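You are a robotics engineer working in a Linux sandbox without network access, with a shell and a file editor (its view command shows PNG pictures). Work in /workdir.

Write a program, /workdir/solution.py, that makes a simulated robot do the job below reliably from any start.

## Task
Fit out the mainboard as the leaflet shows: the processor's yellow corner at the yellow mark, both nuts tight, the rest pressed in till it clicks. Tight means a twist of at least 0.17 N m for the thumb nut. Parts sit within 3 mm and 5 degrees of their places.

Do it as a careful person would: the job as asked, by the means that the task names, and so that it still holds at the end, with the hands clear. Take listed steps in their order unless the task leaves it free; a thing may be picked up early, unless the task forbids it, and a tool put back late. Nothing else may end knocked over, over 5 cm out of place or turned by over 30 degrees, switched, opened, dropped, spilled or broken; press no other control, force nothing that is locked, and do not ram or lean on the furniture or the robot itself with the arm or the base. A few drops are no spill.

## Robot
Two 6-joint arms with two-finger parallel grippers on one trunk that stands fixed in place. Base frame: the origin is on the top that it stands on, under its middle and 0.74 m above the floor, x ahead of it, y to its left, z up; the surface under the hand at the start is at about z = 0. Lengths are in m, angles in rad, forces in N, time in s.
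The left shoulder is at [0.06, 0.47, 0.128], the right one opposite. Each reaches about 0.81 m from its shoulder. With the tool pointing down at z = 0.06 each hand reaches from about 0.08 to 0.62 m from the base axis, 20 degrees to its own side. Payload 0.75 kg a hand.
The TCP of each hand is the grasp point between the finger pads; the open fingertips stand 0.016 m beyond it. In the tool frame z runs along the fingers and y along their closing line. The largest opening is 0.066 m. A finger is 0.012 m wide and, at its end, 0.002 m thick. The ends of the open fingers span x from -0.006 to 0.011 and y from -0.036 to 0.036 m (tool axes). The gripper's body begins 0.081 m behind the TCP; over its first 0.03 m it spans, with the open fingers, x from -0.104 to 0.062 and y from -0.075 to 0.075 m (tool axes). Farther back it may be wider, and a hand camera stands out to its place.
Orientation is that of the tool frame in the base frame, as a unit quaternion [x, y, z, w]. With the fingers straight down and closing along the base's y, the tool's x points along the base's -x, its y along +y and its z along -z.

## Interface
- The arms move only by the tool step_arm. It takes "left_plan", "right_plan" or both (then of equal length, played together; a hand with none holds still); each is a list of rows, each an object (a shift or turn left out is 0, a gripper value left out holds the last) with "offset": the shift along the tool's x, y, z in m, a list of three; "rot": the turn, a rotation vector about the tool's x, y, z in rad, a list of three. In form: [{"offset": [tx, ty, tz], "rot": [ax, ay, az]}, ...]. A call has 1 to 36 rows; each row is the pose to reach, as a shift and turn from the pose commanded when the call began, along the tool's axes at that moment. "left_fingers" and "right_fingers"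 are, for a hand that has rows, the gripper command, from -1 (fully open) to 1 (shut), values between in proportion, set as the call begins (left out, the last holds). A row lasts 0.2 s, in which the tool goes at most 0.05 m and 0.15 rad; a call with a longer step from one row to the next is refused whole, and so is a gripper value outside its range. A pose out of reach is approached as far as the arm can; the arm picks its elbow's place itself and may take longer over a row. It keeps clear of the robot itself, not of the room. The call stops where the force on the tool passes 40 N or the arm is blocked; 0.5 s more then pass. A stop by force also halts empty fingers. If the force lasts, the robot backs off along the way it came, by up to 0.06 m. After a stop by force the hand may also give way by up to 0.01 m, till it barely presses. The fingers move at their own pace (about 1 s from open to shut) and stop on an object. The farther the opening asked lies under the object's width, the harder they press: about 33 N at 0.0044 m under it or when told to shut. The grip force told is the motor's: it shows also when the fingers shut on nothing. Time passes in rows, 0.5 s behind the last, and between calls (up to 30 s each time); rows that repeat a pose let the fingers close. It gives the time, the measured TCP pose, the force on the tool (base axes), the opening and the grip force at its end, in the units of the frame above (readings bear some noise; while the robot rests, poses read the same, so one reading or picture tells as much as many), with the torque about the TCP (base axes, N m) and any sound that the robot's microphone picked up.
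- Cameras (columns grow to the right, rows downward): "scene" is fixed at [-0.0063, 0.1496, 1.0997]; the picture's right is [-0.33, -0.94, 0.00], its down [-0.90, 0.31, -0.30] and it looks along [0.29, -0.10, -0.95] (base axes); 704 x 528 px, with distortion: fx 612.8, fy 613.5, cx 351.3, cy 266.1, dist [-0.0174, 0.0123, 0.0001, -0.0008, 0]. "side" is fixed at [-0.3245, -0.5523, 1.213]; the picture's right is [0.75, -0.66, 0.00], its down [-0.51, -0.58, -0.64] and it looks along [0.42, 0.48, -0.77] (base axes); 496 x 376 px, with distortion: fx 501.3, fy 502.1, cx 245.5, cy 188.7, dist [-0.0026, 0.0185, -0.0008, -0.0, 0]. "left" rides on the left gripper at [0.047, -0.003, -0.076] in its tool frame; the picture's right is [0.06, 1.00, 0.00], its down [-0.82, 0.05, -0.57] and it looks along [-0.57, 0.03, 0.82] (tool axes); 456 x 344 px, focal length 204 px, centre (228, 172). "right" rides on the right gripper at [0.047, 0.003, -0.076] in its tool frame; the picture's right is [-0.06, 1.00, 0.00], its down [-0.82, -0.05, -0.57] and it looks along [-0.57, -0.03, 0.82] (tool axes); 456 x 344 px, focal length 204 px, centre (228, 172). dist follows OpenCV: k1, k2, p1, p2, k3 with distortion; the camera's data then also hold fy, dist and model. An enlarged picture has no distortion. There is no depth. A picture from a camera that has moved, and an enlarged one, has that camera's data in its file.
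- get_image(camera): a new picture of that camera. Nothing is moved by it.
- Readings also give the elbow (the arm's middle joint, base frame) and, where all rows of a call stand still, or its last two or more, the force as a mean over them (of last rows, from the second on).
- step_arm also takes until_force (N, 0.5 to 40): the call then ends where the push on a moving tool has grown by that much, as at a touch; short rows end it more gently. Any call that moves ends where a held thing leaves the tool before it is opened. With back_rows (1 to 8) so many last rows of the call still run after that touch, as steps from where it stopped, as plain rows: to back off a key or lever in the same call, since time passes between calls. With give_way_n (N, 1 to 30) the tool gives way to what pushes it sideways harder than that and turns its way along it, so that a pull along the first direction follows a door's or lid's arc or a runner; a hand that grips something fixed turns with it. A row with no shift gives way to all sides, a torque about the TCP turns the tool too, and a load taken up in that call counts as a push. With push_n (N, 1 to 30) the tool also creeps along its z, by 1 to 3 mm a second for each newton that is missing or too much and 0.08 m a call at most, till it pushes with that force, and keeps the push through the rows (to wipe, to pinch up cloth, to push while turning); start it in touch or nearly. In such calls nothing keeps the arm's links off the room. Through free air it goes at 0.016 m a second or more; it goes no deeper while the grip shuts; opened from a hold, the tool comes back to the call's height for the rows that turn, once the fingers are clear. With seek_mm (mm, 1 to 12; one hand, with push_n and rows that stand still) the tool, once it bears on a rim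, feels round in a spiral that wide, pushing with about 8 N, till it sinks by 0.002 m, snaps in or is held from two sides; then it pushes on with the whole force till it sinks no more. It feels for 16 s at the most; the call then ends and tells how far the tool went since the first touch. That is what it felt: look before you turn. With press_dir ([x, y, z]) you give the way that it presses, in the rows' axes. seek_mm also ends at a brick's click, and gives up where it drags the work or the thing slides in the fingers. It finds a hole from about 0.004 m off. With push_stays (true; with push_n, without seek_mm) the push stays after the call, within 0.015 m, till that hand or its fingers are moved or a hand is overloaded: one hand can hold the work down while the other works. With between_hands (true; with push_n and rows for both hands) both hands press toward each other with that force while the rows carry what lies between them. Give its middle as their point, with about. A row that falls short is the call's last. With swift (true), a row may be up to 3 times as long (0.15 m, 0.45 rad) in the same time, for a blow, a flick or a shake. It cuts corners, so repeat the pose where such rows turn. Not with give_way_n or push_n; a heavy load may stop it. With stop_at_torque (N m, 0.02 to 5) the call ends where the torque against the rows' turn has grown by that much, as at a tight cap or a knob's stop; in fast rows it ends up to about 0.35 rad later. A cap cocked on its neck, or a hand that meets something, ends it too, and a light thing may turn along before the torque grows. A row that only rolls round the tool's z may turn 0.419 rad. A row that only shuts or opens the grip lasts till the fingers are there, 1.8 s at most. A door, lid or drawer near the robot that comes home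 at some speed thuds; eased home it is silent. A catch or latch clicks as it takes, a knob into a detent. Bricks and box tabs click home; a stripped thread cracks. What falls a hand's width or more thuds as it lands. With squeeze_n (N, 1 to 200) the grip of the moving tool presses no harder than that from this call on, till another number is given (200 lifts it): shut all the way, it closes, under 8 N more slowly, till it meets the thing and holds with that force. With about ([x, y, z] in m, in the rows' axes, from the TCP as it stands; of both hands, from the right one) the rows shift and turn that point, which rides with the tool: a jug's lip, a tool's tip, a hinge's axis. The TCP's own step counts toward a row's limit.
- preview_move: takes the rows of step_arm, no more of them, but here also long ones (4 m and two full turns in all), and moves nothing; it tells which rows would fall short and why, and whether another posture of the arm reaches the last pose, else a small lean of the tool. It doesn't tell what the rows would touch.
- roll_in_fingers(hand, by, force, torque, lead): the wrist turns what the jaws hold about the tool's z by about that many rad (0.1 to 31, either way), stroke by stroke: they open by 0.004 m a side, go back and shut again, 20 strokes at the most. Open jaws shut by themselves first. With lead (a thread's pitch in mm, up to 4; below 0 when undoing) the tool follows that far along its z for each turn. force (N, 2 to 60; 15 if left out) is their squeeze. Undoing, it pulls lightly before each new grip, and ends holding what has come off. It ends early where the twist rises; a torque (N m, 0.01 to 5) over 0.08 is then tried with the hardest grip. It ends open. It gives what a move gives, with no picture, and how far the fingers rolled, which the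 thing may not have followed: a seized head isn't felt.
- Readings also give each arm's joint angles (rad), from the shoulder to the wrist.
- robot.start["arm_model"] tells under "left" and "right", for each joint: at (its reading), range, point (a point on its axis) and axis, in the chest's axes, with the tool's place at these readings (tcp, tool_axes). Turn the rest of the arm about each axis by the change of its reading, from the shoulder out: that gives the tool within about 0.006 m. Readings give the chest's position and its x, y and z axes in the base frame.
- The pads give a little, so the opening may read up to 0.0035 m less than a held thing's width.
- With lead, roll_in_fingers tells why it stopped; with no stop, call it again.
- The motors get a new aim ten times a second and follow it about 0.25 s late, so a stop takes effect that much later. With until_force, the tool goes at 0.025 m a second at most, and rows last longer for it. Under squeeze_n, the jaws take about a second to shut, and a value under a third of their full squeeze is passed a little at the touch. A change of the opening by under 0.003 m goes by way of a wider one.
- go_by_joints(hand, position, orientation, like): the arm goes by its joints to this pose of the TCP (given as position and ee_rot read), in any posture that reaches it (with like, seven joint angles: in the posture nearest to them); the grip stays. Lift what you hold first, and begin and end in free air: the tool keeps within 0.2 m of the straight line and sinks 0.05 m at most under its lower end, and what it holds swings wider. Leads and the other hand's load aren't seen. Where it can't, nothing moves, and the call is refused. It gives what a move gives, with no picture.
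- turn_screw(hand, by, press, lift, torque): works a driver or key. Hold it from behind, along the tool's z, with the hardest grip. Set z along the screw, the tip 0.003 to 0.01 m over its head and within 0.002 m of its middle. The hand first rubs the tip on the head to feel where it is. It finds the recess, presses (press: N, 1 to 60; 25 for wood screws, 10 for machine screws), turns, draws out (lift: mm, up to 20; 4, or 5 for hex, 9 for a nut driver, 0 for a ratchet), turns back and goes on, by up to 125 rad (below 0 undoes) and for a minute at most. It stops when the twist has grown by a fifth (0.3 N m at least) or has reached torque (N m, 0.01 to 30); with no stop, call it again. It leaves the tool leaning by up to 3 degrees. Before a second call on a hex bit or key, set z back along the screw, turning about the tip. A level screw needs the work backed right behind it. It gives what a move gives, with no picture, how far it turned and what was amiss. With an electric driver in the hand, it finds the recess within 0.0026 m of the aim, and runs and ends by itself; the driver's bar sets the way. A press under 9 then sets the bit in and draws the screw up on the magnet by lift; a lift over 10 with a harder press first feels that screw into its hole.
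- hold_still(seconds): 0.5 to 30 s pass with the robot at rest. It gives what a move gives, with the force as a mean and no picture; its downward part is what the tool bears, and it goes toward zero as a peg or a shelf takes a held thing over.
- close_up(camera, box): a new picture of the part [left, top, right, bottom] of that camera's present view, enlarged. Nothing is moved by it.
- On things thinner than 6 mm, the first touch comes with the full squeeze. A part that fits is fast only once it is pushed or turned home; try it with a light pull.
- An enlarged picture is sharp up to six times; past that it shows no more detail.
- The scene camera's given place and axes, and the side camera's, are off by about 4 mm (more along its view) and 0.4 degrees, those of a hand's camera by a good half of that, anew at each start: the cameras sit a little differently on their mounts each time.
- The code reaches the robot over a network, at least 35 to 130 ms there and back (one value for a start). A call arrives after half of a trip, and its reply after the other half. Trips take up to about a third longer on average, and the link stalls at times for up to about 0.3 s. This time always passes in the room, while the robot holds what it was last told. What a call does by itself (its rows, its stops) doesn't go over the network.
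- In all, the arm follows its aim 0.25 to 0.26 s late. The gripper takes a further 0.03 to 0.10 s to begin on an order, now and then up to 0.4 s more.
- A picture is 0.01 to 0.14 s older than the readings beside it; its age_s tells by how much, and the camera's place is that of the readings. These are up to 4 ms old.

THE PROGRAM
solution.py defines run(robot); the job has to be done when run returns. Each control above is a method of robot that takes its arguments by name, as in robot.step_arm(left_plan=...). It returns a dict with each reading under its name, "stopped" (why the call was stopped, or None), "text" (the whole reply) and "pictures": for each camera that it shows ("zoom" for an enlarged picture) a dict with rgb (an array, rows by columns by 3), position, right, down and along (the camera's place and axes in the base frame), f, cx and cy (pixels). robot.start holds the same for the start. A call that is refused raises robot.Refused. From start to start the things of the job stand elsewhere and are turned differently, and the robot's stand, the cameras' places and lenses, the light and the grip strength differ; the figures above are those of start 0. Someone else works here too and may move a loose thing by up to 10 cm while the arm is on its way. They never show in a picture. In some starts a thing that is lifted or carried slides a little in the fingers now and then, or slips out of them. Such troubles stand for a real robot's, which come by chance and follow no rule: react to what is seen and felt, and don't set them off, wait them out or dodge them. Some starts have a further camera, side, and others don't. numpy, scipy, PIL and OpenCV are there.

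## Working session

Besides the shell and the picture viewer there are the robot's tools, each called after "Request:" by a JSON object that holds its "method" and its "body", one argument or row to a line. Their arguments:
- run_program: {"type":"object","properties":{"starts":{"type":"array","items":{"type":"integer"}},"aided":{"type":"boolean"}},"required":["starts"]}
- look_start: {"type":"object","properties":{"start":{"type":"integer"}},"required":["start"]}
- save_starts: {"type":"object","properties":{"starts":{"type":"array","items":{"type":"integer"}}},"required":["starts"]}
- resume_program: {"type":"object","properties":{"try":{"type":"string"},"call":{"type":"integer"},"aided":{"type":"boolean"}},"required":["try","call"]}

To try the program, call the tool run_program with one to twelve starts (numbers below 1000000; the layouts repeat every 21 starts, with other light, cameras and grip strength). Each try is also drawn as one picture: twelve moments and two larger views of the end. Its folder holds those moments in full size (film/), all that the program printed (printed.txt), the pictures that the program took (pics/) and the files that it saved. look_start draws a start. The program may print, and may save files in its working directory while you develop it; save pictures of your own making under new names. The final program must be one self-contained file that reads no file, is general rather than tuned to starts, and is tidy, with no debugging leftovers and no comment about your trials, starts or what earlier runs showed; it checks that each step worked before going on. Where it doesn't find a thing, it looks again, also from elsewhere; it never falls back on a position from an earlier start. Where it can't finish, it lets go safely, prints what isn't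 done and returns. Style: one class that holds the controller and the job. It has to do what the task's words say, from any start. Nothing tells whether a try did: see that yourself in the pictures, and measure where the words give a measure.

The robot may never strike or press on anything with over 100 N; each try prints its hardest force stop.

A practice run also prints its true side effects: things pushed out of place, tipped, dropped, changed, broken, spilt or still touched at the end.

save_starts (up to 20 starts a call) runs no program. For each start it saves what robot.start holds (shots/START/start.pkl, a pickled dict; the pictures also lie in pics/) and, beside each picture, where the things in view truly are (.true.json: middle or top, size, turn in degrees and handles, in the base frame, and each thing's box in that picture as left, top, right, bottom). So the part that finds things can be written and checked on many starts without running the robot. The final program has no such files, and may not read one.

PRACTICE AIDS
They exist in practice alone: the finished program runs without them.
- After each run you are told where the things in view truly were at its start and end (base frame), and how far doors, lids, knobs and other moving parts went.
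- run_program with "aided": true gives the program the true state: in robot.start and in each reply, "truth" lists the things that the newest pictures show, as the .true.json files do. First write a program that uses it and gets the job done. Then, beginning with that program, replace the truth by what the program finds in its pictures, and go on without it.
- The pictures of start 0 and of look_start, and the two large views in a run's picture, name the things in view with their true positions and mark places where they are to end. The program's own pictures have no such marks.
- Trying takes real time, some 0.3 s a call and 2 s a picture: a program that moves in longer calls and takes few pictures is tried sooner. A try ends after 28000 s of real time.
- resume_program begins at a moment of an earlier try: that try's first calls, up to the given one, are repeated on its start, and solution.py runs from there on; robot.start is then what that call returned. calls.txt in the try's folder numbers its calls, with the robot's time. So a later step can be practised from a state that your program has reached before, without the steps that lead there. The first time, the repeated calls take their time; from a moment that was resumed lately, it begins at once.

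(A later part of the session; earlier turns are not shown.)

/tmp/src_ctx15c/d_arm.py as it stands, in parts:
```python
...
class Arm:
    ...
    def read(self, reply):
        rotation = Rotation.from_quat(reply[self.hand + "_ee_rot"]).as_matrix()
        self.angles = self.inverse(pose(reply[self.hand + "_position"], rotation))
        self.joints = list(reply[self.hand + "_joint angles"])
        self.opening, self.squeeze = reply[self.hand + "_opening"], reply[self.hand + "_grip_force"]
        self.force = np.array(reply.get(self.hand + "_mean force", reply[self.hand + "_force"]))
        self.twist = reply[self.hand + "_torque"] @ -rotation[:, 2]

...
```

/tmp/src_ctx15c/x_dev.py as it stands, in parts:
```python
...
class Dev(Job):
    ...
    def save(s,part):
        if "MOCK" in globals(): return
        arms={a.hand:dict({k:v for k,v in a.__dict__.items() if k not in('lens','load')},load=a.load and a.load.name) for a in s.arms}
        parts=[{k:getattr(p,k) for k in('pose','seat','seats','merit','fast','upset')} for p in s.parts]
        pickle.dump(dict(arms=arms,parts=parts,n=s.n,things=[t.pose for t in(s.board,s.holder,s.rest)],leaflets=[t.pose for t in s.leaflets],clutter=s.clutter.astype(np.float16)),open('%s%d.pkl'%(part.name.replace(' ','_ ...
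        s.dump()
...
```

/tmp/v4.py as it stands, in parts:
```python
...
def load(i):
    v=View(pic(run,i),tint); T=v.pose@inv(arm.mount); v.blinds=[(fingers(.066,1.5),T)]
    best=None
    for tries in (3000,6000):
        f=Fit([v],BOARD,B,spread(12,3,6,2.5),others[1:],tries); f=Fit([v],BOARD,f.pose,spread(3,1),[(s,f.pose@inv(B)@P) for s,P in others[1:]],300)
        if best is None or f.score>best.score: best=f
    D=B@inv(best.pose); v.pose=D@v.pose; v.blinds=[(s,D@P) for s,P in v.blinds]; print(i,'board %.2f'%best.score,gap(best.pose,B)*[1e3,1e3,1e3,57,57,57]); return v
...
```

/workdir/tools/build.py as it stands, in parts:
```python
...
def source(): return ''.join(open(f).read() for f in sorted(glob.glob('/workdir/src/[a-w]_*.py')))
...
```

```bash
cd /workdir; ls; cat src/g_finding.py; ls tries 2>/dev/null | tail -15
```

```text
pics
runs
shots
solution.py
src
start0
tools

    # ------------------------------------------------------------ finding things

    def shoot(self, camera, box):
        """An enlarged picture of a part of a camera's view."""
        picture = self.call("close_up", camera=camera, box=[int(v) for v in box])["pictures"]["zoom"]
        if camera == "scene":
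            return View(picture, self.tints[camera], self.left.body() + self.right.body())
        arm = getattr(self, camera)
        view = View(picture, self.tints[camera], [(fingers(arm.opening, 1.5), arm.tool())])
        view.pose = arm.camera()
        return view

    def chart(self, camera, whole):
        """Takes enlarged pictures of all the table that shows in a camera's whole view."""
        pixels = whole.project(Chart.grid(0.02).reshape(-1, 3))
        pixels, size = pixels[whole.holds(pixels)], whole.size / 2.6
        last = np.maximum(pixels.max(0) - size, 0)
        first = np.minimum(pixels.min(0), last)
        corners = itertools.product(*map(np.linspace, first, last, 2 + ((last - first) / (0.82 * size)).astype(int)))
        boxes = [(*corner, *(corner + size)) for corner in corners
                 if np.all(abs(pixels - corner - size / 2) < 0.41 * size, 1).any()]
        return Chart([self.shoot(camera, box) for box in [(0, 0, *whole.size)] + boxes])

    def charts(self):
        """Yields charts of the table: by the scene camera with the left arm in two places, then by the left hand."""
        for swung in (0.75, 1.9):
            self.park(self.right), self.park(self.left, swung)
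            self.overview = self.chart("scene", View(self.robot.start["pictures"]["scene"]))
            self.leaflets += [Thing(LEAFLET, T) for T in self.overview.leaflets()
                              if all(abs(T[1, 3] - known.pose[1, 3]) > 0.3 for known in self.leaflets)]
            self.place_board(self.spot(self.overview, self.board))
            if self.board.pose is not None:
                self.holder.pose = self.spot(self.overview, self.holder)
                yield self.overview
        if self.board.pose is None:
            raise Trouble("the board is nowhere to be seen")
        self.employ(self.left)
        for place in ((0.22, 0.3, 0), (0.42, 0.44, 0), (0.44, 0.14, 0), (0.2, -0.02, 0), (0.4, -0.08, 0)):
            self.face(self.left, np.array(place), 0.3)
            chart = self.chart("left", self.left.view())
            if self.holder.pose is None:
                self.holder.pose = self.spot(chart, self.holder)
            yield chart

    def survey(self, wanted):
        """Looks for these parts as they are laid out, till all are surely found."""
        for number, chart in enumerate(self.charts()):
            for _ in range(2):
                self.identify(chart, [part for part in wanted if part.merit < SURE])
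            if all(part.merit >= SURE for part in wanted) and (self.leaflets or number):
                break
        self.clutter = self.overview.clutter(self.scenery())
        if self.first_sight is None:
            self.first_sight, self.laid_out = self.overview, self.scenery(self.board, self.holder)

    def spot(self, chart, thing):
        """The pose of the board or the holder; it stays what it was unless the chart clearly shows another."""
        others = self.scenery(self.board, self.holder, *self.parts)
        (likeness, guess), = chart.candidates(thing.shape, yawed(np.eye(4), 1), 1, chart.hidden_by(others))
        fit = max((Fit(chart.views[:1], thing.shape, guess @ T, spread(4, 6, 0.1, 0.05), others, 800)
                   for T in yawed(np.eye(4), 1)[::6]), key=lambda fit: fit.score)
        self.log('spot', len(thing.shape.solids), '%.2f %.2f' % (likeness, fit.score), fit.pose[:2, 3] * 1e3, yaw_of(fit.pose) / DEG)
        if likeness < 0.33 or fit.score < 0.25:
            return thing.pose
        corners = thing.shape.corners
        if thing.pose is not None and norm(apply(fit.pose, corners) - apply(thing.pose, corners)).max() < 6 * MM:
            return thing.pose
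        return flat_pose(*fit.pose[:2, 3], 0, yaw_of(fit.pose))

    def matches(self, chart, part, fallen):
        """The places in a chart that look like the part, as it is laid out or else fallen, each as (merit, pose)."""
        unsure = [part] + [other for other in self.parts if other.merit < SURE]
        beds = [self.board, self.holder] + [self.rest] * (part.shape is PROCESSOR)
        on_board = chart.hidden_by([(BOARD, self.board.pose)])
        barred = chart.hidden_by(self.scenery(*beds, *unsure))
        if part.upset and chart is self.overview:
            barred |= ~(chart.changed_since(self.first_sight) | chart.hidden_by(self.laid_out))
        lies = part.lies(part.falls if fallen else part.rests)
        guesses = chart.candidates(part.shape, lies, 5, barred | on_board)
        if fallen:
            guesses += chart.candidates(part.shape, lies, 3, barred | ~on_board)
        guesses = [(likeness, self.perched(part, T, chart.eye),
                    spread(4, 6, 4, 8) if fallen or T[2, 2] < 0.9 else spread(4, 6, 0.4, 0.1))
                   for likeness, T in guesses]
        if self.holder.pose is not None and not fallen:
            guesses += [(0.8, self.holder.pose @ slot, spread(1.5, 1, 0.4, 0.5)) for slot in part.slots]
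        others, found = self.scenery(*unsure), []
        for likeness, T, doubt in guesses:
            view = chart.view_of(part.shape, T)
            fit = locate(view, part.shape, T, doubt, others, 600)
            found.append((likeness * fit.score * hue_match(view, part.shape, fit.pose, others), fit.pose))
        return found

    def perched(self, part, T, eye):
        """A part's pose on the table; over the board or the holder, it is moved towards the eye to rest on that."""
        middle = apply(T, part.shape.middle)
        beds = [(thing.shape, thing.pose) for thing in (self.board, self.holder) if thing.pose is not None]
        level = np.clip(1 - cast(beds, np.r_[middle[:2], 1], -UP[None])[0][0], 0, 0.027)
        return shifted(T, (eye - middle) * level / (eye - middle)[2])

    def rivals(self, part, T):
        """The other parts that are believed to be where this one would be."""
        return [other for other in self.parts if other is not part and other.pose is not None
                and other.shape.distance(apply(inv(other.pose) @ T, part.shape.middle[None]), MM) < MM]

    def identify(self, chart, parts):
        """Gives these parts the best places in a chart that no other part has a better claim to."""
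        kinds = {part.shape: part for part in parts}
        found = {shape: self.matches(chart, part, False) for shape, part in kinds.items()}
        claims = [(merit, T, part) for part in parts for merit, T in found[part.shape]]
        for merit, T, part in ranked(claims):
            rivals = self.rivals(part, T)
            if merit > max([0.04, part.merit] + [other.merit for other in rivals]):
                for other in rivals:
                    other.lose()
                part.pose, part.merit = T, merit
        self.log('identify', *['%s %.2f %s' % (p.name, p.merit, p.pose is not None and (np.round(apply(p.pose, p.shape.middle) * 1e3), np.round(p.pose[2, :3], 1))) for p in parts])

    def suspects(self, chart, part):
        """The poses in a chart that are worth a closer look for a lost part, the best first."""
        found = self.matches(chart, part, False)
        found += [(merit * (1 if part.upset else 0.7), T) for merit, T in self.matches(chart, part, True)]
        found = [(merit, T) for merit, T in ranked(found) if merit > 0.08
                 and all(other.merit < SURE for other in self.rivals(part, T))]
        self.log('suspects', *['%.2f %s' % (m, np.round(apply(T, part.shape.middle) * 1e3)) for m, T in found[:5]])
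        return [T for _, T in found]

    def inspect(self, part):
        """Looks at a loose part from close by, and finds just how it lies. Returns the merit of that, or 0."""
        middle, others = apply(part.pose, part.shape.middle), self.scenery(part)
        still = spread(5, 5, 0.4, 0.1) if part.pose[2, 2] > 0.999 else spread(5, 5, 3, 4)
        for _ in range(2):
            self.face(self.left, middle, 0.17)
            view = self.look(self.left, apply(part.pose, part.around(0.04)))
            fits = [(locate(view, part.shape, part.pose @ twin, doubt, others, 2000), handicap)
                    for twin in part.look_alikes() for doubt, handicap in ((still, 0), (spread(6, 6, 7, 10), 0.07))]
            merits = [(fit.score - handicap) * hue_match(view, part.shape, fit.pose, others) for fit, handicap in fits]
            fit = fits[np.argmax(merits)][0]
            self.note('inspect ' + part.name, self.left, [view], fit, others)
            self.log('  merits', np.array(merits), mmdeg(gap(fit.pose, part.pose)))
            if max(merits) > 0.22:
                part.pose, part.merit = fit.pose, 1
                return max(merits)
        return 0

    def study(self, part):
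        """Finds how a part lies that may have fallen, from above and from aside. Returns whether it is there.

        At the place where it is known to have been left, a fainter likeness will do.
        """
        arm, shape, others = self.left, part.shape, self.scenery(part)
        middle, floor = apply(part.pose, shape.middle), apply(part.pose, shape.corners)[:, 2].min()
        self.face(arm, middle, 0.17)
        above = self.look(arm, apply(part.pose, part.around(0.02)))
        guesses = [shifted(T, (*middle[:2], max(floor, 0))) for T in part.lies(part.falls)]
        guesses += [part.pose @ pose(rotation=turn(axis * k / 4)) for axis in (X, Y) for k in (-2, -1, 1, 2)]
        enough, checks = 0.2 if part.merit == 1 else 0.3, []
        found = [appraise(above, shape, part.pose, spread(4, 6), others)] + shortlist(above, shape, guesses, others)
        merit, best = ranked(found)[0]
        self.keep(part, 'above', above, others, found)
        if merit < enough / 2:
            return False
        for lean in (0.7, 0.55):
            self.face(arm, apply(best, shape.middle), 0.17, lean)
            aside = self.look(arm, apply(best, part.around()))
            checks.append(triangulate(above, aside, shape, [T for _, T in found], others))
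            self.keep(part, 'aside', aside, others, checks[-1:])
            if checks[-1][0] > 0.3:
                break
        merit, best = ranked(checks)[0]
        if merit > enough:
            part.pose, part.merit, part.upset = best, 1, True
        return merit > enough

    def confirm(self, part):
        """Whether a loose part is where it is believed to be. One that matches only so-so may lie propped up."""
        if part.pose is None:
            return False
        merit = 0 if part.upset else self.inspect(part)
        return merit > 0.5 * (part.top_heavy or self.setbacks > 1) or self.study(part) or merit > 0

    def find(self, part):
        """Makes sure where a loose part is; if it is not where it was, the whole table is searched."""
        if self.confirm(part):
            return
        part.lose()
        checked = [np.ones(3)]
        for chart in self.charts():
            quota = len(checked) + 2
            for T in self.suspects(chart, part):
                middle = apply(T, part.shape.middle)
                if len(checked) < quota and norm(middle - checked).min() > 0.012:
                    checked.append(middle)
                    part.pose = T
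                    if self.confirm(part):
                        self.clutter = self.overview.clutter(self.scenery())
                        return
                    part.lose()
        raise Trouble("it is nowhere to be seen")
```

```bash
cd /workdir; cat src/g_seeing.py; cmp solution.py /tmp/final_v4.py && echo same; cat /tmp/sh2.py
```

```text
    # ------------------------------------------------------------ seeing with a hand's camera

    def look(self, arm, points=None):
        """A picture from the hand, enlarged around the points if there are any."""
        whole = arm.view()
        pixels = np.array([(0, 0), whole.size]) if points is None else np.clip(whole.project(points), 0, whole.size)
        half = whole.size / 2 * np.clip(np.max(np.ptp(pixels, axis=0) / whole.size), 0.2, 1)
        middle = np.clip((pixels.min(0) + pixels.max(0)) / 2, half, whole.size - half)
        return self.shoot(arm.hand, (*(middle - half), *(middle + half)))

    def vantages(self, arm, centre, near, far, lean):
        """Postures in which the hand's camera looks at a point from so far away, leaning by up to so much."""
        around, spin, leans, distances = self.random.rand(4, 4000, 1)
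        back = turn(UP * around * 2 * np.pi) @ turn(X * leans * lean)
        tools = pose(centre + back[..., 2] * (near + (far - near) * distances),
                     back @ turn(UP * spin * 2 * np.pi) @ turn(X * (np.pi + 0.15))) @ inv(arm.mount)
        postures, margin = arm.solve(tools), 0.03 if arm.calibrated else 0.06
        postures = [angles for angles in postures[(arm.room(postures) > 0.15) & (abs(postures[:, 3]) < 1.3)][:200]
                    if self.clearance(apply(arm.tool(angles), hand_skin(WIDEST, 15)), margin) >= margin
                    and not arm.fouls_base(angles, WIDEST)]
        if not postures:
            raise Trouble("the hand's camera cannot be brought there")
        return np.array(postures)

    def face(self, arm, centre, distance, lean=0.2):
        """Brings the hand's camera to look at a point from about so far and so steeply, and from a new side."""
        postures = self.vantages(arm, centre, distance - 0.02, distance + 0.12, 0.9)
        sights = arm.camera(postures)[:, :3, 3] - centre
        cost = (abs(np.arccos(sights[:, 2] / norm(sights)) - lean) + 6 * abs(norm(sights) - distance)
                + 0.2 * abs(postures - arm.angles).max(1) + (norm(sights + centre - arm.camera()[:3, 3]) < 0.05)
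                + 2 * (cast(self.scenery(), centre + UP * 0.03, sights - UP * 0.03)[0] < 1))
        self.travel(arm, arm.tool(postures[cost.argmin()]), WIDEST)

    def sight_board(self, arm, views):
        """Learns the arm's errors from the board. Returns the board's pose as the arm sees it from here."""
        camera, board = arm.camera(), self.board.pose
        there = lever(board[:3, 3] - camera[:3, 3])
        doubt = np.linalg.cholesky(there @ arm.camera_doubt(arm.angles) @ there.T) * 1.5
        others = self.scenery(self.board)
        fit = Fit(views, BOARD, board, doubt, others, 0)
        if fit.score < 0.62 or not arm.calibrated:
            wide = Fit(views[:1], BOARD, board, spread(10, 5, 0.5, 0.2) if arm.calibrated else doubt, others, 3000)
            wide = Fit(views, BOARD, wide.pose, spread(3, 1.5), others, 0)
            fit = wide if wide.score > fit.score + 0.1 or not arm.calibrated else fit
        self.note("board", arm, views, fit, others)
        if fit.score < (0.23 if arm.calibrated else 0.33):
            return None
        if arm.calibrated and norm(gap(fit.pose, board)[[0, 1, 5]] / (1, 1, 10)) > 2 * MM:
            self.log('BOARD MOVED', mmdeg(gap(fit.pose, board)))
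            self.place_board(flat_pose(*fit.pose[:2, 3], 0, yaw_of(fit.pose)))
        back = np.linalg.inv(there)
        seen = self.board.pose @ inv(fit.pose) @ camera
        arm.learn(arm.angles, seen, back @ fit.covariance @ back.T)
        for view in views:
            view.pose = arm.camera()
        return arm.camera() @ inv(seen) @ self.board.pose

    def place_board(self, T):
        self.board.pose = T
        for part in self.parts:
            if part.seat is not None:
                part.pose = T @ part.seat

    def calibrate(self, arm):
        """Looks at the board from postures that tell most about the arm's errors, till they are well known."""
        far = np.clip(norm(self.board.pose[:3, 3] - arm.shoulder) / 0.25 - 2, 0, 1)
        postures = self.vantages(arm, self.board.pose[:3, 3], 0.22, 0.3 + 0.1 * far, 0.7 + 0.3 * far)
        for _ in range(min(12, len(postures))):
            gain = np.linalg.slogdet(arm.camera_doubt(postures))[1]
            best = np.argmax(gain - 1.2 * abs(postures - arm.angles).max(1))
            self.travel(arm, arm.tool(postures[best]), WIDEST)
            self.sight_board(arm, [self.look(arm), self.look(arm, apply(self.board.pose, BOARD.corners * 0.6))])
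            postures = np.delete(postures, best, 0)
            if len(arm.sightings) >= 6:
                arm.calibrated = True
                self.log('errors', arm.hand, arm.errors * 1e3)
                return
        raise Trouble("the hand's camera does not find the board")

    def sight_part(self, arm, part, doubt):
        """Finds a lying part anew from close by."""
        views = [self.look(arm, apply(part.pose, part.around()))]
        others = self.scenery(part)
        fit = locate(views[0], part.shape, part.pose, doubt, others, 1500)
        self.note(part.name, arm, views, fit, others)
        if fit.score < 0.25:
            part.lose()
            raise Trouble("it is not where it was seen")
        part.pose = fit.pose

    def sight_load(self, arm, view):
        """Finds how the part sits between the fingers; it is taken to have slid only where that shows clearly."""
        tool, others = arm.tool(), self.scenery(arm.load)
        axes = lever(tool[:3, :3] @ (arm.grasp[:3, 3] - TIP)) @ np.kron(np.eye(2), tool[:3, :3])
        firm, loose, wild = (
            locate(view, arm.load.shape, tool @ arm.grasp, axes * doubt * np.repeat((MM, DEG), 3), others, 800)
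            for doubt in ((0.5, 1.2, 1.2, 0.5, 0.15, 0.6), (3, 1.2, 4, 1, 4, 1), (6, 3, 6, 5, 10, 4)))
        proof = (0.025 if arm.load.top_heavy else -1) if arm.jolted else 0.05
        fit = loose if loose.score > firm.score + proof else firm
        fit = wild if wild.score > fit.score + 0.12 else fit
        self.note("held " + arm.load.name, arm, [view], fit, others)
        self.log('  firm %.2f loose %.2f wild %.2f' % (firm.score, loose.score, wild.score), mmdeg(gap(inv(tool) @ fit.pose, arm.grasp)))
        if fit.score < 0.18:
            raise Trouble("it is not seen between the fingers")
        arm.grasp, arm.jolted = inv(tool) @ fit.pose, False

    def sight_seated(self, arm, part, board=None):
        """How far a part on the board is from its seat, in the seat's axes, and that seat's pose as the arm sees it."""
        view = self.look(arm, apply(self.board.pose @ part.seat, part.around()))
        if board is None:
            board = self.need_board(arm, [self.look(arm), view])
        others = [(shape, board @ inv(self.board.pose) @ T) for shape, T in self.scenery(part)]
        fit = Fit([view], part.shape, board @ part.seat, spread(1.5, 1.5, 3, 2), others, 1500)
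        self.note('seated ' + part.name, arm, [view], fit, others)
        miss = gap(inv(board @ part.seat) @ fit.pose, np.eye(4))
        self.log('SEATED', part.name, '%.2f' % fit.score, mmdeg(miss))
        return (miss if fit.score > 0.25 else np.ones(6)), board @ part.seat

    def need_board(self, arm, views):
        board = self.sight_board(arm, views)
        if board is None:
            self.overview = None
            raise Trouble("the board is not where it was seen")
        return board
same
import sys,glob,os,subprocess
run=sys.argv[1]
ids=sorted({int(os.path.basename(f).split('_')[0]) for f in glob.glob(f'/workdir/runs/{run}/pics/*.png')})
subprocess.run(['python3','/tmp/sheet.py',run]+[str(ids[int(k)]) for k in sys.argv[2:]])
print(len(ids),[ids[int(k)] for k in sys.argv[2:]])
```

```bash
cd /workdir; ls runs | tail -14; cat runs/050_start151/printed.txt | head -50; head -70 runs/050_start151/calls.txt | cut -c1-170; ls runs/050_start151/pics | head -60; ls runs/050_start151
```

```text
049_start146
049_start149
050_start134
050_start135
050_start136
050_start139
050_start140
050_start141
050_start143
050_start145
050_start147
050_start151
050_start153
050_start167
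The processor is in.
Setback with the cooler: the hand's camera cannot be brought there.
Setback with the cooler: the hand's camera cannot be brought there.
Setback with the cooler: the hand's camera cannot be brought there.
Setback with the cooler: the hand's camera cannot be brought there.
Setback with the cooler: the hand's camera cannot be brought there.
Setback with the cooler: the hand's camera cannot be brought there.
Setback with the cooler: the hand's camera cannot be brought there.
Setback with the cooler: the hand's camera cannot be brought there.
The beeper is in.
The first memory module is in.
The second memory module is in.
The sound card is in.
The network card is in.
The heat sink is in.
The boot stick is in.
Setback with the cooler: the hand's camera cannot be brought there.
Setback with the cooler: the hand's camera cannot be brought there.
Setback with the cooler: the hand's camera cannot be brought there.
Setback with the cooler: the hand's camera cannot be brought there.
Setback with the cooler: the hand's camera cannot be brought there.
Setback with the cooler: the hand's camera cannot be brought there.
Setback with the cooler: the hand's camera cannot be brought there.
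Setback with the cooler: the hand's camera cannot be brought there.
Setback with the cooler: the hand's camera cannot be brought there.
Setback with the cooler: the hand's camera cannot be brought there.
Setback with the cooler: the hand's camera cannot be brought there.
Setback with the cooler: the hand's camera cannot be brought there.
Setback with the cooler: the hand's camera cannot be brought there.
Setback with the cooler: the hand's camera cannot be brought there.
Setback with the cooler: the hand's camera cannot be brought there.
Setback with the cooler: the hand's camera cannot be brought there.
Not done: the cooler (the hand's camera cannot be brought there).
Not done: the first nut (the cooler is not in).
Not done: the second nut (the cooler is not in).
Not done: the fan (the cooler is not in).
1 3.5 s step_arm
2 4.3 s go_by_joints
3 8.2 s step_arm
4 9.1 s go_by_joints
5 9.2 s close_up
6 9.4 s close_up
7 9.6 s close_up
8 9.7 s close_up
9 9.9 s close_up
10 10.0 s close_up
11 10.2 s close_up
12 10.4 s close_up
13 10.5 s close_up
14 10.7 s close_up
15 44.7 s step_arm
16 45.6 s go_by_joints
17 45.7 s close_up
18 45.9 s close_up
19 46.0 s close_up
20 46.2 s close_up
21 46.5 s close_up
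22 46.6 s close_up
23 46.8 s close_up
24 47.0 s close_up
25 47.1 s close_up
26 47.3 s close_up
27 63.3 s step_arm
28 63.5 s close_up
29 63.6 s close_up
30 72.5 s step_arm
31 74.8 s step_arm
32 75.0 s close_up
33 75.1 s close_up
34 80.3 s step_arm
35 80.6 s close_up
36 80.8 s close_up
37 84.9 s step_arm
38 85.0 s close_up
39 85.2 s close_up
40 88.6 s step_arm
41 88.8 s close_up
42 88.9 s close_up
43 95.8 s step_arm
44 95.9 s close_up
45 96.1 s close_up
46 100.9 s step_arm
47 101.0 s close_up
48 101.1 s close_up
49 101.3 s close_up
50 101.4 s close_up
51 101.6 s close_up
52 101.7 s close_up
53 101.9 s close_up
54 102.0 s close_up
55 102.2 s close_up
56 102.3 s close_up
57 110.4 s step_arm
58 110.5 s close_up
59 110.7 s close_up
60 110.8 s close_up
61 111.0 s close_up
62 111.1 s close_up
63 111.3 s close_up
64 111.4 s close_up
65 111.6 s close_up
66 111.7 s close_up
67 111.9 s close_up
68 120.6 s step_arm
69 120.7 s close_up
70 120.9 s close_up
000_left.json
000_left.png
000_right.json
000_right.png
000_scene.json
000_scene.png
000_side.json
000_side.png
006_zoom.json
006_zoom.png
007_zoom.json
007_zoom.png
008_zoom.json
008_zoom.png
009_zoom.json
009_zoom.png
010_zoom.json
010_zoom.png
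011_zoom.json
011_zoom.png
012_zoom.json
012_zoom.png
013_zoom.json
013_zoom.png
014_zoom.json
014_zoom.png
015_zoom.json
015_zoom.png
019_zoom.json
019_zoom.png
020_zoom.json
020_zoom.png
021_zoom.json
021_zoom.png
022_zoom.json
022_zoom.png
023_zoom.json
023_zoom.png
024_zoom.json
024_zoom.png
025_zoom.json
025_zoom.png
026_zoom.json
026_zoom.png
027_zoom.json
027_zoom.png
028_zoom.json
028_zoom.png
031_zoom.json
031_zoom.png
032_zoom.json
032_zoom.png
036_zoom.json
036_zoom.png
037_zoom.json
037_zoom.png
040_zoom.json
040_zoom.png
041_zoom.json
041_zoom.png
calls.txt
film
film.png
pics
printed.txt
solution.py
```

```bash
cd /workdir; ls src; grep -n "def run" -A70 src/g_job.py 2>/dev/null | head -170; grep -n "def lose" -A6 src/*.py; cat /tmp/sum.sh; cat tools/build.py
```

```text
a_geometry.py
b_models.py
c_vision.py
c_whole.py
d_arm.py
e_parts.py
f_motion.py
g_finding.py
g_seeing.py
h_handling.py
i_nuts.py
j_job.py
x_dev.py
src/e_parts.py:55:    def lose(self):
src/e_parts.py-56-        self.pose, self.merit = None, 0
src/e_parts.py-57-
src/e_parts.py-58-    def around(self, margin=12 * MM):
src/e_parts.py-59-        return np.array(list(itertools.product(*zip(self.shape.low - margin, self.shape.high + margin))))
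src/e_parts.py-60-
src/e_parts.py-61-    def stand_off(self, grasp, distance):
cd /workdir; for i in "$@"; do OMP_NUM_THREADS=1 python3 tools/mock.py $i 2>&1 | tr '\n' ';' | cut -c1-600; echo;  grep -E "TROU|Error|recover|File" /tmp/mock$i/log.txt | sed 's/\[[^]]*\]//' | uniq -c | head -6 | cut -c1-200; done
"""build.py [dev file ...]: concatenates src/[a-w]_*.py (+ dev files) into solution.py; with no file: the final program"""
import glob, re, sys
def source(): return ''.join(open(f).read() for f in sorted(glob.glob('/workdir/src/[a-w]_*.py')))
def final():
    lines=[l for l in source().splitlines(True) if not re.match(r'\s*self\.(log|note|keep|save)\(',l)]
    return '"""Fits out a mainboard as its leaflet shows.\n\nThings are found by fitting models of their edges and colours to the pictures. The errors of each arm are learnt from\nsightings of the board, so that every part can be picked up, lined up, put in and checked by the hand\'s camera.\n"""\n'+''.join(lines)+'\n\ndef run(robot):\n    Job(robot).work()\n'
if __name__=='__main__':
    text=source()+''.join('\n'+open(f).read() for f in sys.argv[1:]) if sys.argv[1:] else final()
    compile(text,'solution.py','exec'); open('/workdir/solution.py','w').write(text); print(len(text.splitlines()),'lines')
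```

```bash
cd /workdir; cat src/j_job.py; grep -n "def clearance" -A16 src/*.py | cut -d- -f3-; grep -n "def scenery" -A12 src/*.py| cut -d- -f3-; grep -n "def clutter" -A26 src/*.py| cut -d- -f3-
```

```text
    # ------------------------------------------------------------ the whole job

    def install(self, part):
        """One try at bringing a part into its seat and making it fast there."""
        arm = self.left
        if self.overview is None:
            self.survey([])
        self.employ(arm)
        if part.shape is FAN and part.seat is None:
            self.face(arm, apply(self.cooler.pose, COOLER.middle), 0.17)
            miss = self.sight_seated(arm, self.cooler)[0]
            if self.cooler.has_entered(miss):
                top = self.cooler.seat @ flat_pose(*miss[:2], 36.5 * MM, miss[5])
                part.seats = [top @ T for T in yawed(np.eye(4), 1)[::6]]
        if part.seat is None:
            self.find(part)
            misses = [gap(inv(self.board.pose @ seat) @ part.pose, np.eye(4)) for seat in part.seats]
            part.seat = next((seat for seat, miss in zip(part.seats, misses)
                              if part.has_entered(miss) and abs(miss[5]) < max(5, 1.3 * len(misses)) * DEG), None)
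        else:
            self.face(arm, apply(part.pose, part.shape.middle), 0.17)
        if part.seat is None:
            self.put_in(arm, self.fetch(part))
        self.fasten(arm, part)

    def fasten(self, arm, part):
        """Checks by sight that a part has entered its seat, and presses or screws it home."""
        for presses in range(5):
            self.grip(arm, WIDEST)
            miss, seat = self.sight_seated(arm, part)
            if not part.has_entered(miss):
                self.face(arm, apply(part.pose, part.shape.middle), 0.17, 0.35)
                miss, seat = self.sight_seated(arm, part)
            if not part.has_entered(miss):
                part.seat, part.fast = None, False
                raise Trouble("it does not sit in its place")
            if part.shape is NUT and not part.fast:
                return self.screw_tight(arm, part, seat, miss[2])
            if not part.force or (miss[2] < 1.8 * MM or presses) and part.fast or presses >= 2 and miss[2] < 1.2 * MM:
                part.fast = True
                return None
            self.press_home(arm, part, max(miss[2], 0))
        raise Trouble("it does not click")

    def recover(self):
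        """Draws both hands back from where a step broke off, and puts down what they still hold."""
        for arm in self.arms:
            if arm.load and arm.opening < 2 * MM:
                arm.load.lose()
                arm.load = None
        for arm in sorted(self.arms, key=lambda arm: arm.load is not None):
            try:
                if arm.load:
                    self.follow(arm, arm.rising(arm.tool(), 0.12), 0.5)
                    self.employ(arm)
                    self.put_aside(arm)
                elif self.clearance(apply(arm.tool(), hand_skin(arm.opening, 15)), 0.03) < 0.03 or self.right.load:
                    self.withdraw(arm)
            except Trouble:
                self.log('recover', sys.exc_info()[1])
                continue

    def persist(self, part, undone):
        """Tries a part again and again; `undone` keeps, for each part not yet in, the reason why."""
        undone[part.name] = f"the {part.needs} is not in"
        for self.setbacks in range(0 if part.needs in undone else 8):
            try:
                self.log('=====', part.name, self.setbacks)
                self.save(part)
                self.install(part)
                del undone[part.name]
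                print(f"The {part.name} is in.")
                return
            except Trouble as trouble:
                undone[part.name] = str(trouble)
                print(f"Setback with the {part.name}: {trouble}.")
                self.log('TROUBLE', trouble)
                self.recover()

    def review(self, parts):
        """Looks over the board from several sides. Returns those of the parts that were not seen to sit well."""
        arm, centre = self.left, self.board.pose[:3, 3] + UP * 0.04
        for lean in (0.6, 0.3, 0.6):
            if parts:
                self.face(arm, centre, 0.24, lean)
                board = self.need_board(arm, [self.look(arm)])
                misses = [self.sight_seated(arm, part, board)[0] for part in parts]
                parts = [part for part, miss in zip(parts, misses)
                         if not (part.fast and part.has_entered(miss) and miss[2] < 2 * MM)]
        return parts

    def fit_out(self, undone):
        """Does the steps in the leaflet's order, mends what comes loose, checks the result, and does what is left."""
        self.survey(self.parts)
        self.employ(self.right)
        cards = sorted(self.parts[8:10], key=lambda card: 1 if card.pose is None else card.pose[1, 3])
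        order = self.parts[:8] + cards + self.parts[10:]
        for _ in range(3):
            for step, part in enumerate(order):
                if part.name in undone:
                    self.persist(part, undone)
                for earlier in order[:step]:
                    if not earlier.fast and earlier.name not in undone:
                        self.persist(earlier, undone)
            self.log('REVIEW')
            for part in self.review([part for part in self.parts[2:] if part.name not in undone]):
                self.persist(part, undone)
            if not undone:
                break

    def work(self):
        undone = {part.name: "the work broke off before it" for part in self.parts}
        try:
            self.fit_out(undone)
        except Trouble as trouble:
            print(f"The work broke off: {trouble}.")
            self.recover()
        for arm in self.arms:
            try:
                self.park(arm)
            except Trouble as trouble:
                print(f"The {arm.hand} hand is not parked: {trouble}.")
        for name, why in undone.items():
            print(f"Not done: the {name} ({why}).")
        if not undone:
            print("The mainboard is fitted out.")
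src/f_motion.py:155:    def clearance(self, points, limit, *without):
        """How far the points keep from the table and all that is on it, up to a limit."""
        return self.distance(points, min(limit, points[:, 2].min()), *without)

    def distance(self, points, limit, *without):
        """How far the points keep from the known things and from other clutter, up to a limit."""
        cells = np.clip((points[:, :2] - Chart.AREA[0]) // Chart.CELL, 0, np.array(self.clutter.shape) - 1).astype(int)
        aside = np.hypot(self.clutter[cells[:, 0], cells[:, 1]], np.maximum(points[:, 2] - 0.04, 0)) - 2 * MM
        limit = min(limit, aside.min())
        low, high = points.min(0), points.max(0)
        for thing in self.things(*without):
            middle = apply(thing.pose, thing.shape.middle)
            if norm(np.clip(middle, low, high) - middle) < norm(thing.shape.high - thing.shape.middle) + limit:
                limit = thing.shape.distance(apply(inv(thing.pose), points), limit)
        return limit

    def is_clear(self, arm, path, opening, margin):
src/f_motion.py:150:    def scenery(self, *without):
        """All that may hide or lie behind a thing in a picture, as (shape, pose) pairs."""
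        held = [(arm.load.shape, arm.tool() @ arm.grasp) for arm in self.arms if arm.load and arm.load not in without]
        return [(thing.shape, thing.pose) for thing in self.things(*without)] + held

    def clearance(self, points, limit, *without):
        """How far the points keep from the table and all that is on it, up to a limit."""
        return self.distance(points, min(limit, points[:, 2].min()), *without)

    def distance(self, points, limit, *without):
        """How far the points keep from the known things and from other clutter, up to a limit."""
        cells = np.clip((points[:, :2] - Chart.AREA[0]) // Chart.CELL, 0, np.array(self.clutter.shape) - 1).astype(int)
        aside = np.hypot(self.clutter[cells[:, 0], cells[:, 1]], np.maximum(points[:, 2] - 0.04, 0)) - 2 * MM
src/c_whole.py:110:    def clutter(self, things):
        """For each cell, how far it is to the nearest thing on the table that is none of these (shape, pose) pairs."""
        known = cv2.dilate(np.uint8(self.hidden_by(things) | self.beyond), np.ones((9, 9)))
        rest = cv2.morphologyEx(np.uint8(self.covered > 0.5) & (1 - known), cv2.MORPH_OPEN, np.ones((4, 4)))
        return cv2.distanceTransform(1 - rest, cv2.DIST_L2, 5) * self.CELL

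    def candidates(self, shape, poses, count, barred):
        """The places that look most like the shape in one of these poses about the origin, each as (likeness, pose)."""
        likeness = []
        for T in poses:
            T = shifted(T, self.middle * (1, 1, 0))
            corners = self.views[0].on_level(self.views[0].project(apply(T, shape.corners)), self.LEVEL)
            half = int(abs(corners - self.middle).max() / self.CELL) + 4
            cells = np.stack(np.meshgrid(*[np.arange(-half, half + 1)] * 2, 0, indexing="ij"), -1) * self.CELL
            _, colour, _, number = cast([(shape, T)], self.eye, cells.reshape(-1, 3) + self.middle - self.eye)
            colour, inside = colour.reshape(cells.shape[:2]), number.reshape(cells.shape[:2]) == 0
            ring = (cv2.dilate(np.uint8(inside), np.ones((7, 7))) > cv2.dilate(np.uint8(inside), np.ones((3, 3))))
            areas = np.bincount(colour[inside], minlength=len(COLOURS))
            weight = areas ** 1.5 / (areas + 0.05 * areas.sum()) * (0.5 + np.minimum(norm(CHROMA) / 0.1, 1))
            likeness.append(sum(cv2.filter2D(self.suits[c], -1, weight[c] / weight.sum()
                                             * ((colour == c) / areas[c] - 0.6 * ring / ring.sum()))
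                                for c in np.flatnonzero(weight > 0.03 * weight.sum())))
        best, which, found = np.where(barred | self.beyond, -1, np.max(likeness, 0)), np.argmax(likeness, 0), []
        for _ in range(count):
            cell = np.unravel_index(best.argmax(), best.shape)
            found.append((best[cell], shifted(poses[which[cell]], self.points[cell] * (1, 1, 0))))
            best[norm(self.points - self.points[cell]) < 0.35 * norm(shape.high - shape.low)] = -1
```

```bash
cd /workdir; cat > /tmp/rep151.py <<'EOF'
import sys,glob,os,json,pickle
import numpy as np
from PIL import Image
d='/workdir/runs/050_start151/pics/'
ims=[Image.open(d+n).convert('RGB') for n in ('006_zoom.png','019_zoom.png')]
W=sum(i.width for i in ims); H=max(i.height for i in ims)
s=Image.new('RGB',(W,H)); x=0
for i in ims: s.paste(i,(x,0)); x+=i.width
s.thumbnail((1700,1000)); s.save('/tmp/a.png'); print(s.size)
print(open(d+'006_zoom.json').read()[:700])
EOF
python3 /tmp/rep151.py; ls shots | head -40 | tr '\n' ' '; ls tools; cat src/x_dev.py | head -80
```

```text
(1408, 525)
{"position": [-0.0088, -0.236, 1.1007], "right": [0.7531, -0.6579, 0.0], "down": [-0.5823, -0.6665, -0.4656], "along": [0.3063, 0.3506, -0.885], "f": 681.0, "cx": 350.7, "cy": 264.5, "age_s": 0.022}
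0 1 10 11 12 13 14 15 16 17 18 19 2 3 4 5 6 7 8 9 __pycache__
base0.py
build.py
calls.py
clicks.py
err.py
fix.pkl
kin0.py
lay.py
lg.sh
lib.py
mock.py
mont.py
nv.py
ov.sh
parts.py
plot.py
pm.py
rc.py
rect.py
sec.sh
sh.py
import sys, pickle, time, os, traceback
np.set_printoptions(precision=2,suppress=True,linewidth=220)
class Dev(Job):
    def __init__(s,robot):
        super().__init__(robot); s.f=open('log.txt','w'); s.notes=[]; s.n=0; s.t=robot.start['time']; s.calls=[]; s.truth={}; s.t0=time.time()
    def log(s,*a): print('[%d %.1f]'%(s.n,s.t),*a,*(['real %.0f'%(time.time()-s.t0)] if a[0]=='=====' else []),file=s.f,flush=True)
    def call(s,control,**k):
        s.n+=1; r=super().call(control,**k); s.t=r.get('time',s.t)
        for t in r.get('truth') or []: s.truth.setdefault(t['name'],[]).append((s.n,t))
        if control=='close_up':
            if 'heard' in r['text']: s.log('IMAGE heard',r['text'][-200:])
            return r
        s.calls.append((s.n,control,{a:b for a,b in k.items() if 'plan' not in a},s.left.aim.copy(),s.left.angles.copy(),s.left.force,r['text']))
        extra=[l for l in r['text'].splitlines() if not l.startswith(('left_','right_','time','chest','truth','left joints allow','right joints allow','stops so far'))]
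        if extra or r['stopped']: s.log('  reply',control,r['stopped'],'|',' '.join(extra)[:400])
        return r
    def note(s,what,arm,views,fit,others):
        s.notes.append(dict(n=s.n,what=what,hand=arm and arm.hand,views=[(cv2.imencode('.jpg',np.clip(v.rgb,0,255).astype(np.uint8),[1,97,cv2.IMWRITE_JPEG_SAMPLING_FACTOR,0x111111])[1],v.f,v.centre,v.pose.copy()) for v in views],pose=fit.pose,score=fit.score,
            others=[([k for k,v in globals().items() if v is sh] or [sh.solids],T) for sh,T in list(others)+views[0].blinds],tool=arm and arm.tool(),angles=arm and arm.angles,opening=arm and arm.opening))
        s.log('fit',len(s.notes)-1,what,'score %.2f count %d'%(fit.score,fit.count))
    def keep(s,part,what,view,others,found):
        m,T=max(found,key=lambda f:f[0]); F=type('F',(),dict(pose=T,score=m,count=0)); s.note(what+' '+part.name,s.left,[view],F,others); s.notes[-1]['guess']=part.pose
        s.log('  ',what,' '.join('%.2f'%f[0] for f in found),'mid',apply(T,part.shape.middle)*1e3,'tilt %.0f'%(np.arccos(np.clip(T[2,2],-1,1))/DEG))
    def save(s,part):
        if "MOCK" in globals(): return
        arms={a.hand:dict({k:v for k,v in a.__dict__.items() if k not in('lens','load')},load=a.load and a.load.name) for a in s.arms}
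        parts=[{k:getattr(p,k) for k in('pose','seat','seats','merit','fast','upset')} for p in s.parts]
        pickle.dump(dict(arms=arms,parts=parts,n=s.n,things=[t.pose for t in(s.board,s.holder,s.rest)],leaflets=[t.pose for t in s.leaflets],clutter=s.clutter.astype(np.float16)),open('%s%d.pkl'%(part.name.replace(' ','_'),s.setbacks),'wb'))
        s.dump()
    def dump(s):
        if "MOCK" not in globals(): pickle.dump(dict(notes=s.notes,calls=s.calls,truth=s.truth),open('log.pkl','wb'))
def mmdeg(g): return g/np.r_[[MM]*3,[DEG]*3]
def where(s,a,seat): return mmdeg(gap(inv(seat)@a.tool()@a.grasp,np.eye(4)))
def revive(robot,run,name):
    class F:
        start=pickle.load(open(f'/workdir/runs/{run}/start.pkl','rb'))
        def __getattr__(_,n): return getattr(robot,n)
    s=Dev(F()); S=pickle.load(open(f'/workdir/runs/{run}/{name}.pkl','rb'))
    for a in s.arms: a.__dict__.update(S['arms'][a.hand]); a.load=a.load and [p for p in s.parts if p.name==a.load][0]
    for p,d in zip(s.parts,S['parts']): p.__dict__.update(d)
    s.board.pose,s.holder.pose,s.rest.pose=S['things']; s.leaflets=[Thing(LEAFLET,T) for T in S['leaflets']]; s.clutter=S['clutter'].astype(float); s.n=S['n']; s.overview=1; return s
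def run(robot):
    if 'RESUME' in globals(): s=revive(robot,*RESUME)
    else:
        if "MOCK" not in globals(): pickle.dump(dict(robot.start),open('start.pkl','wb'))
        s=Dev(robot)
    try: experiment(s) if 'experiment' in globals() else s.work()
    except Exception: s.log(traceback.format_exc()); print("CRASH")
    s.log('END real %.0f cpu %.0f'%(time.time()-s.t0,time.process_time())); s.dump()
```

View /tmp/a.png

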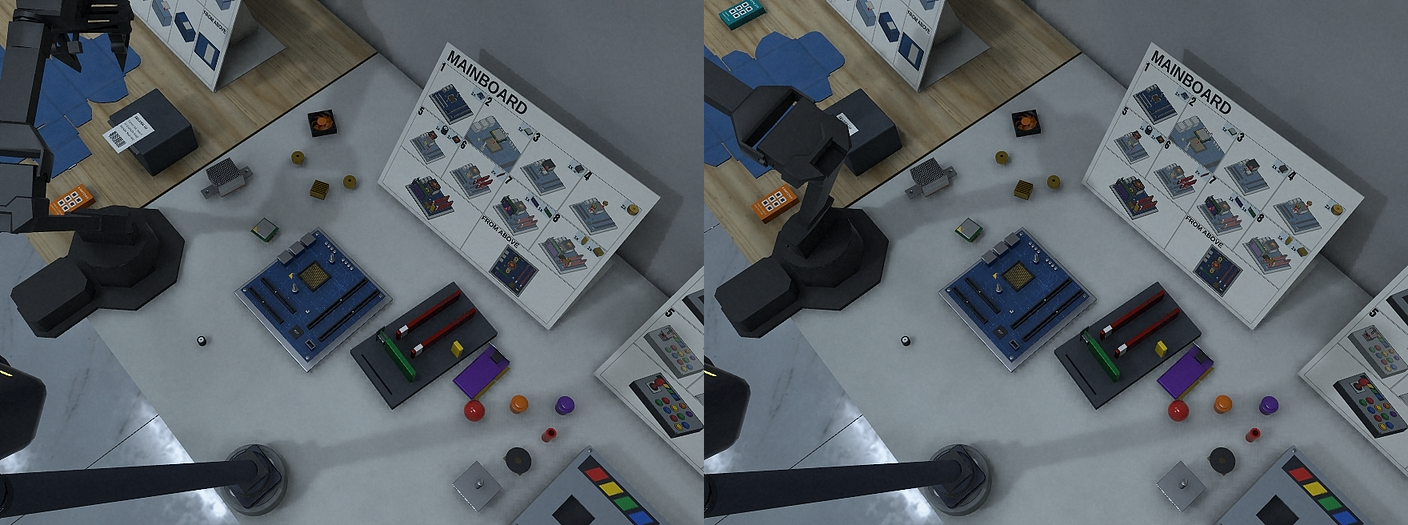

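Request:
{"method": "save_starts", "body": {
  "starts": [151]
}}

```text
shots/151: start.pkl, pics/000_scene.true.json, pics/000_right.true.json, pics/000_left.true.json, pics/000_side.true.json
```

```bash
cd /workdir; cat > /tmp/rep151.py <<'EOF'
import sys,glob,os,json,pickle,time
import numpy as np
from PIL import Image
sys.path.insert(0,'/workdir/tools')
import build
G={}
exec(build.source(),G)
np.set_printoptions(precision=2,suppress=True,linewidth=200)
d='/workdir/runs/050_start151/pics/'
def pic(n):
    j=json.load(open(d+'%03d_zoom.json'%n)); j['rgb']=np.array(Image.open(d+'%03d_zoom.png'%n).convert('RGB')); return j
class R:
    start=pickle.load(open('/workdir/shots/151/start.pkl','rb'))
queue=list(range(6,16))+list(range(19,29))
class J(G['Job']):
    def log(s,*a): print(*a,flush=True)
    def note(s,*a): pass
    def keep(s,*a): pass
    def park(s,arm,swung=0.75):
        arm.angles=s.parked(arm,swung)
    def call(s,c,**k):
        return {'pictures':{'zoom':pic(queue.pop(0))}}
EOF
grep -n "def park" -A16 src/*.py | cut -d- -f3-; grep -n "def things" -A6 src/*.py | cut -d- -f3-; grep -n "^SURE" src/*.py; sed -n 1,60p src/c_whole.py
```

```text
src/f_motion.py:122:    def park(self, arm, swung=0.75):
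        """Takes the hand out of the way of the work and of the scene camera."""
        goal = flat_pose(*arm.shoulder[:2], 0.3, swung * np.sign(arm.shoulder[1])) @ pose(X * 0.19, turn(Y * np.pi))
        if norm(gap(goal, arm.tool())[:3]) > 0.05:
            self.travel(arm, goal)
            self.anchor(arm)

    def anchor(self, arm):
        """Commands the pose that is on record outright; all other commands count from the one before."""
        T = arm.forward(arm.aim)
        with contextlib.suppress(Trouble):
            if self.call("go_by_joints", hand=arm.hand, position=list(T[:3, 3]), like=arm.joints,
                         orientation=list(Rotation.from_matrix(T[:3, :3]).as_quat()))["stopped"]:
                arm.aim = arm.angles

    def employ(self, arm):
        """Makes ready to work with one arm alone."""
src/f_motion.py:145:    def things(self, *without):
        held = (self.left.load, self.right.load)
        return [thing for thing in [self.board, self.holder, self.rest] + self.fixtures + self.leaflets + self.parts
                if thing.pose is not None and thing not in without + held]

    def scenery(self, *without):
        """All that may hide or lie behind a thing in a picture, as (shape, pose) pairs."""
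src/e_parts.py:7:SURE = 0.13


def hue_match(view, shape, T, others, shades=False):
    """How well the picture has the shape's hues, and if asked its shades, where the shape should show.

    Each colour counts by the root of its area.
    """
    corners = np.clip(view.project(apply(T, shape.corners)), 0, view.size)
    pixels = np.stack(np.meshgrid(*np.linspace(corners.min(0), corners.max(0), 40).T), -1)
    _, colour, _, number = cast([(shape, T), *others, *view.blinds], view.pose[:3, 3], view.rays(pixels.reshape(-1, 2)))
    chroma, bright = tone(view.sample(pixels).reshape(-1, 3))
    misfit = chroma_misfit(chroma, colour)
    if shades:
        excess = bright - BRIGHTNESS[colour]
        misfit += ((excess - np.median(excess)) / STRAY[colour]) ** 2
    misfit, colour = misfit[number == 0], colour[number == 0]
    counts = np.bincount(colour, minlength=len(COLOURS))
    weight = (0.25 + np.minimum(norm(CHROMA) / 0.1, 1))[colour] / np.sqrt(counts[colour])
    return weight @ np.exp(-0.25 * misfit) / (weight.sum() + 1e-9)


def appraise(view, shape, guess, doubt, others):
    """The pose near a guess that suits the view best, as (merit, pose); the merit goes by edges and colours."""
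    fit = locate(view, shape, guess, doubt, others, 800)
    return fit.score * hue_match(view, shape, fit.pose, others, True), fit.pose


def ranked(found):
    return sorted(found, key=lambda item: -item[0])


def shortlist(view, shape, guesses, others):
    """The few poses that suit a view best, as (merit, pose), from many rough guesses."""
    guesses = sorted(guesses, key=lambda T: -hue_match(view, shape, T, others, True))[:40]
    found = ranked(appraise(view, shape, T, spread(6, 8, 5, 8), others) for T in guesses)[:8]
    return [ranked([(merit, T), appraise(view, shape, T, spread(4, 4, 5, 12), others)])[0] for merit, T in found]


def triangulate(first, second, shape, guesses, others):
    """The pose that suits two views best, as (merit, pose), from poses that suit the first."""
    def cross_check(T):
        sight = apply(T, shape.middle) - first.pose[:3, 3]
        doubt = np.c_[spread(1.2, 2, 1, 6), np.r_[sight / norm(sight) * 9 * MM, 0, 0, 0]]
        merit, T = appraise(second, shape, T, doubt, others)
        return (merit + appraise(first, shape, T, spread(1.2, 0.7), others)[0]) / 2, T

    found = ranked(map(cross_check, guesses))
    again = [cross_check(appraise(view, shape, T, spread(5, 3, 2, 6), others)[1])
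             for _, T in found[:2] for view in (first, second)]
    return ranked(found + again)[0]


class Chart:
    """The table as one camera shows it, drawn from above, with how well each cell suits each colour.

    The first view is the camera's whole picture, and the others are enlarged parts of it.
    """

    AREA, LEVEL, CELL = np.array([(0.0, -0.3), (0.68, 0.6)]), 12 * MM, 2 * MM
```

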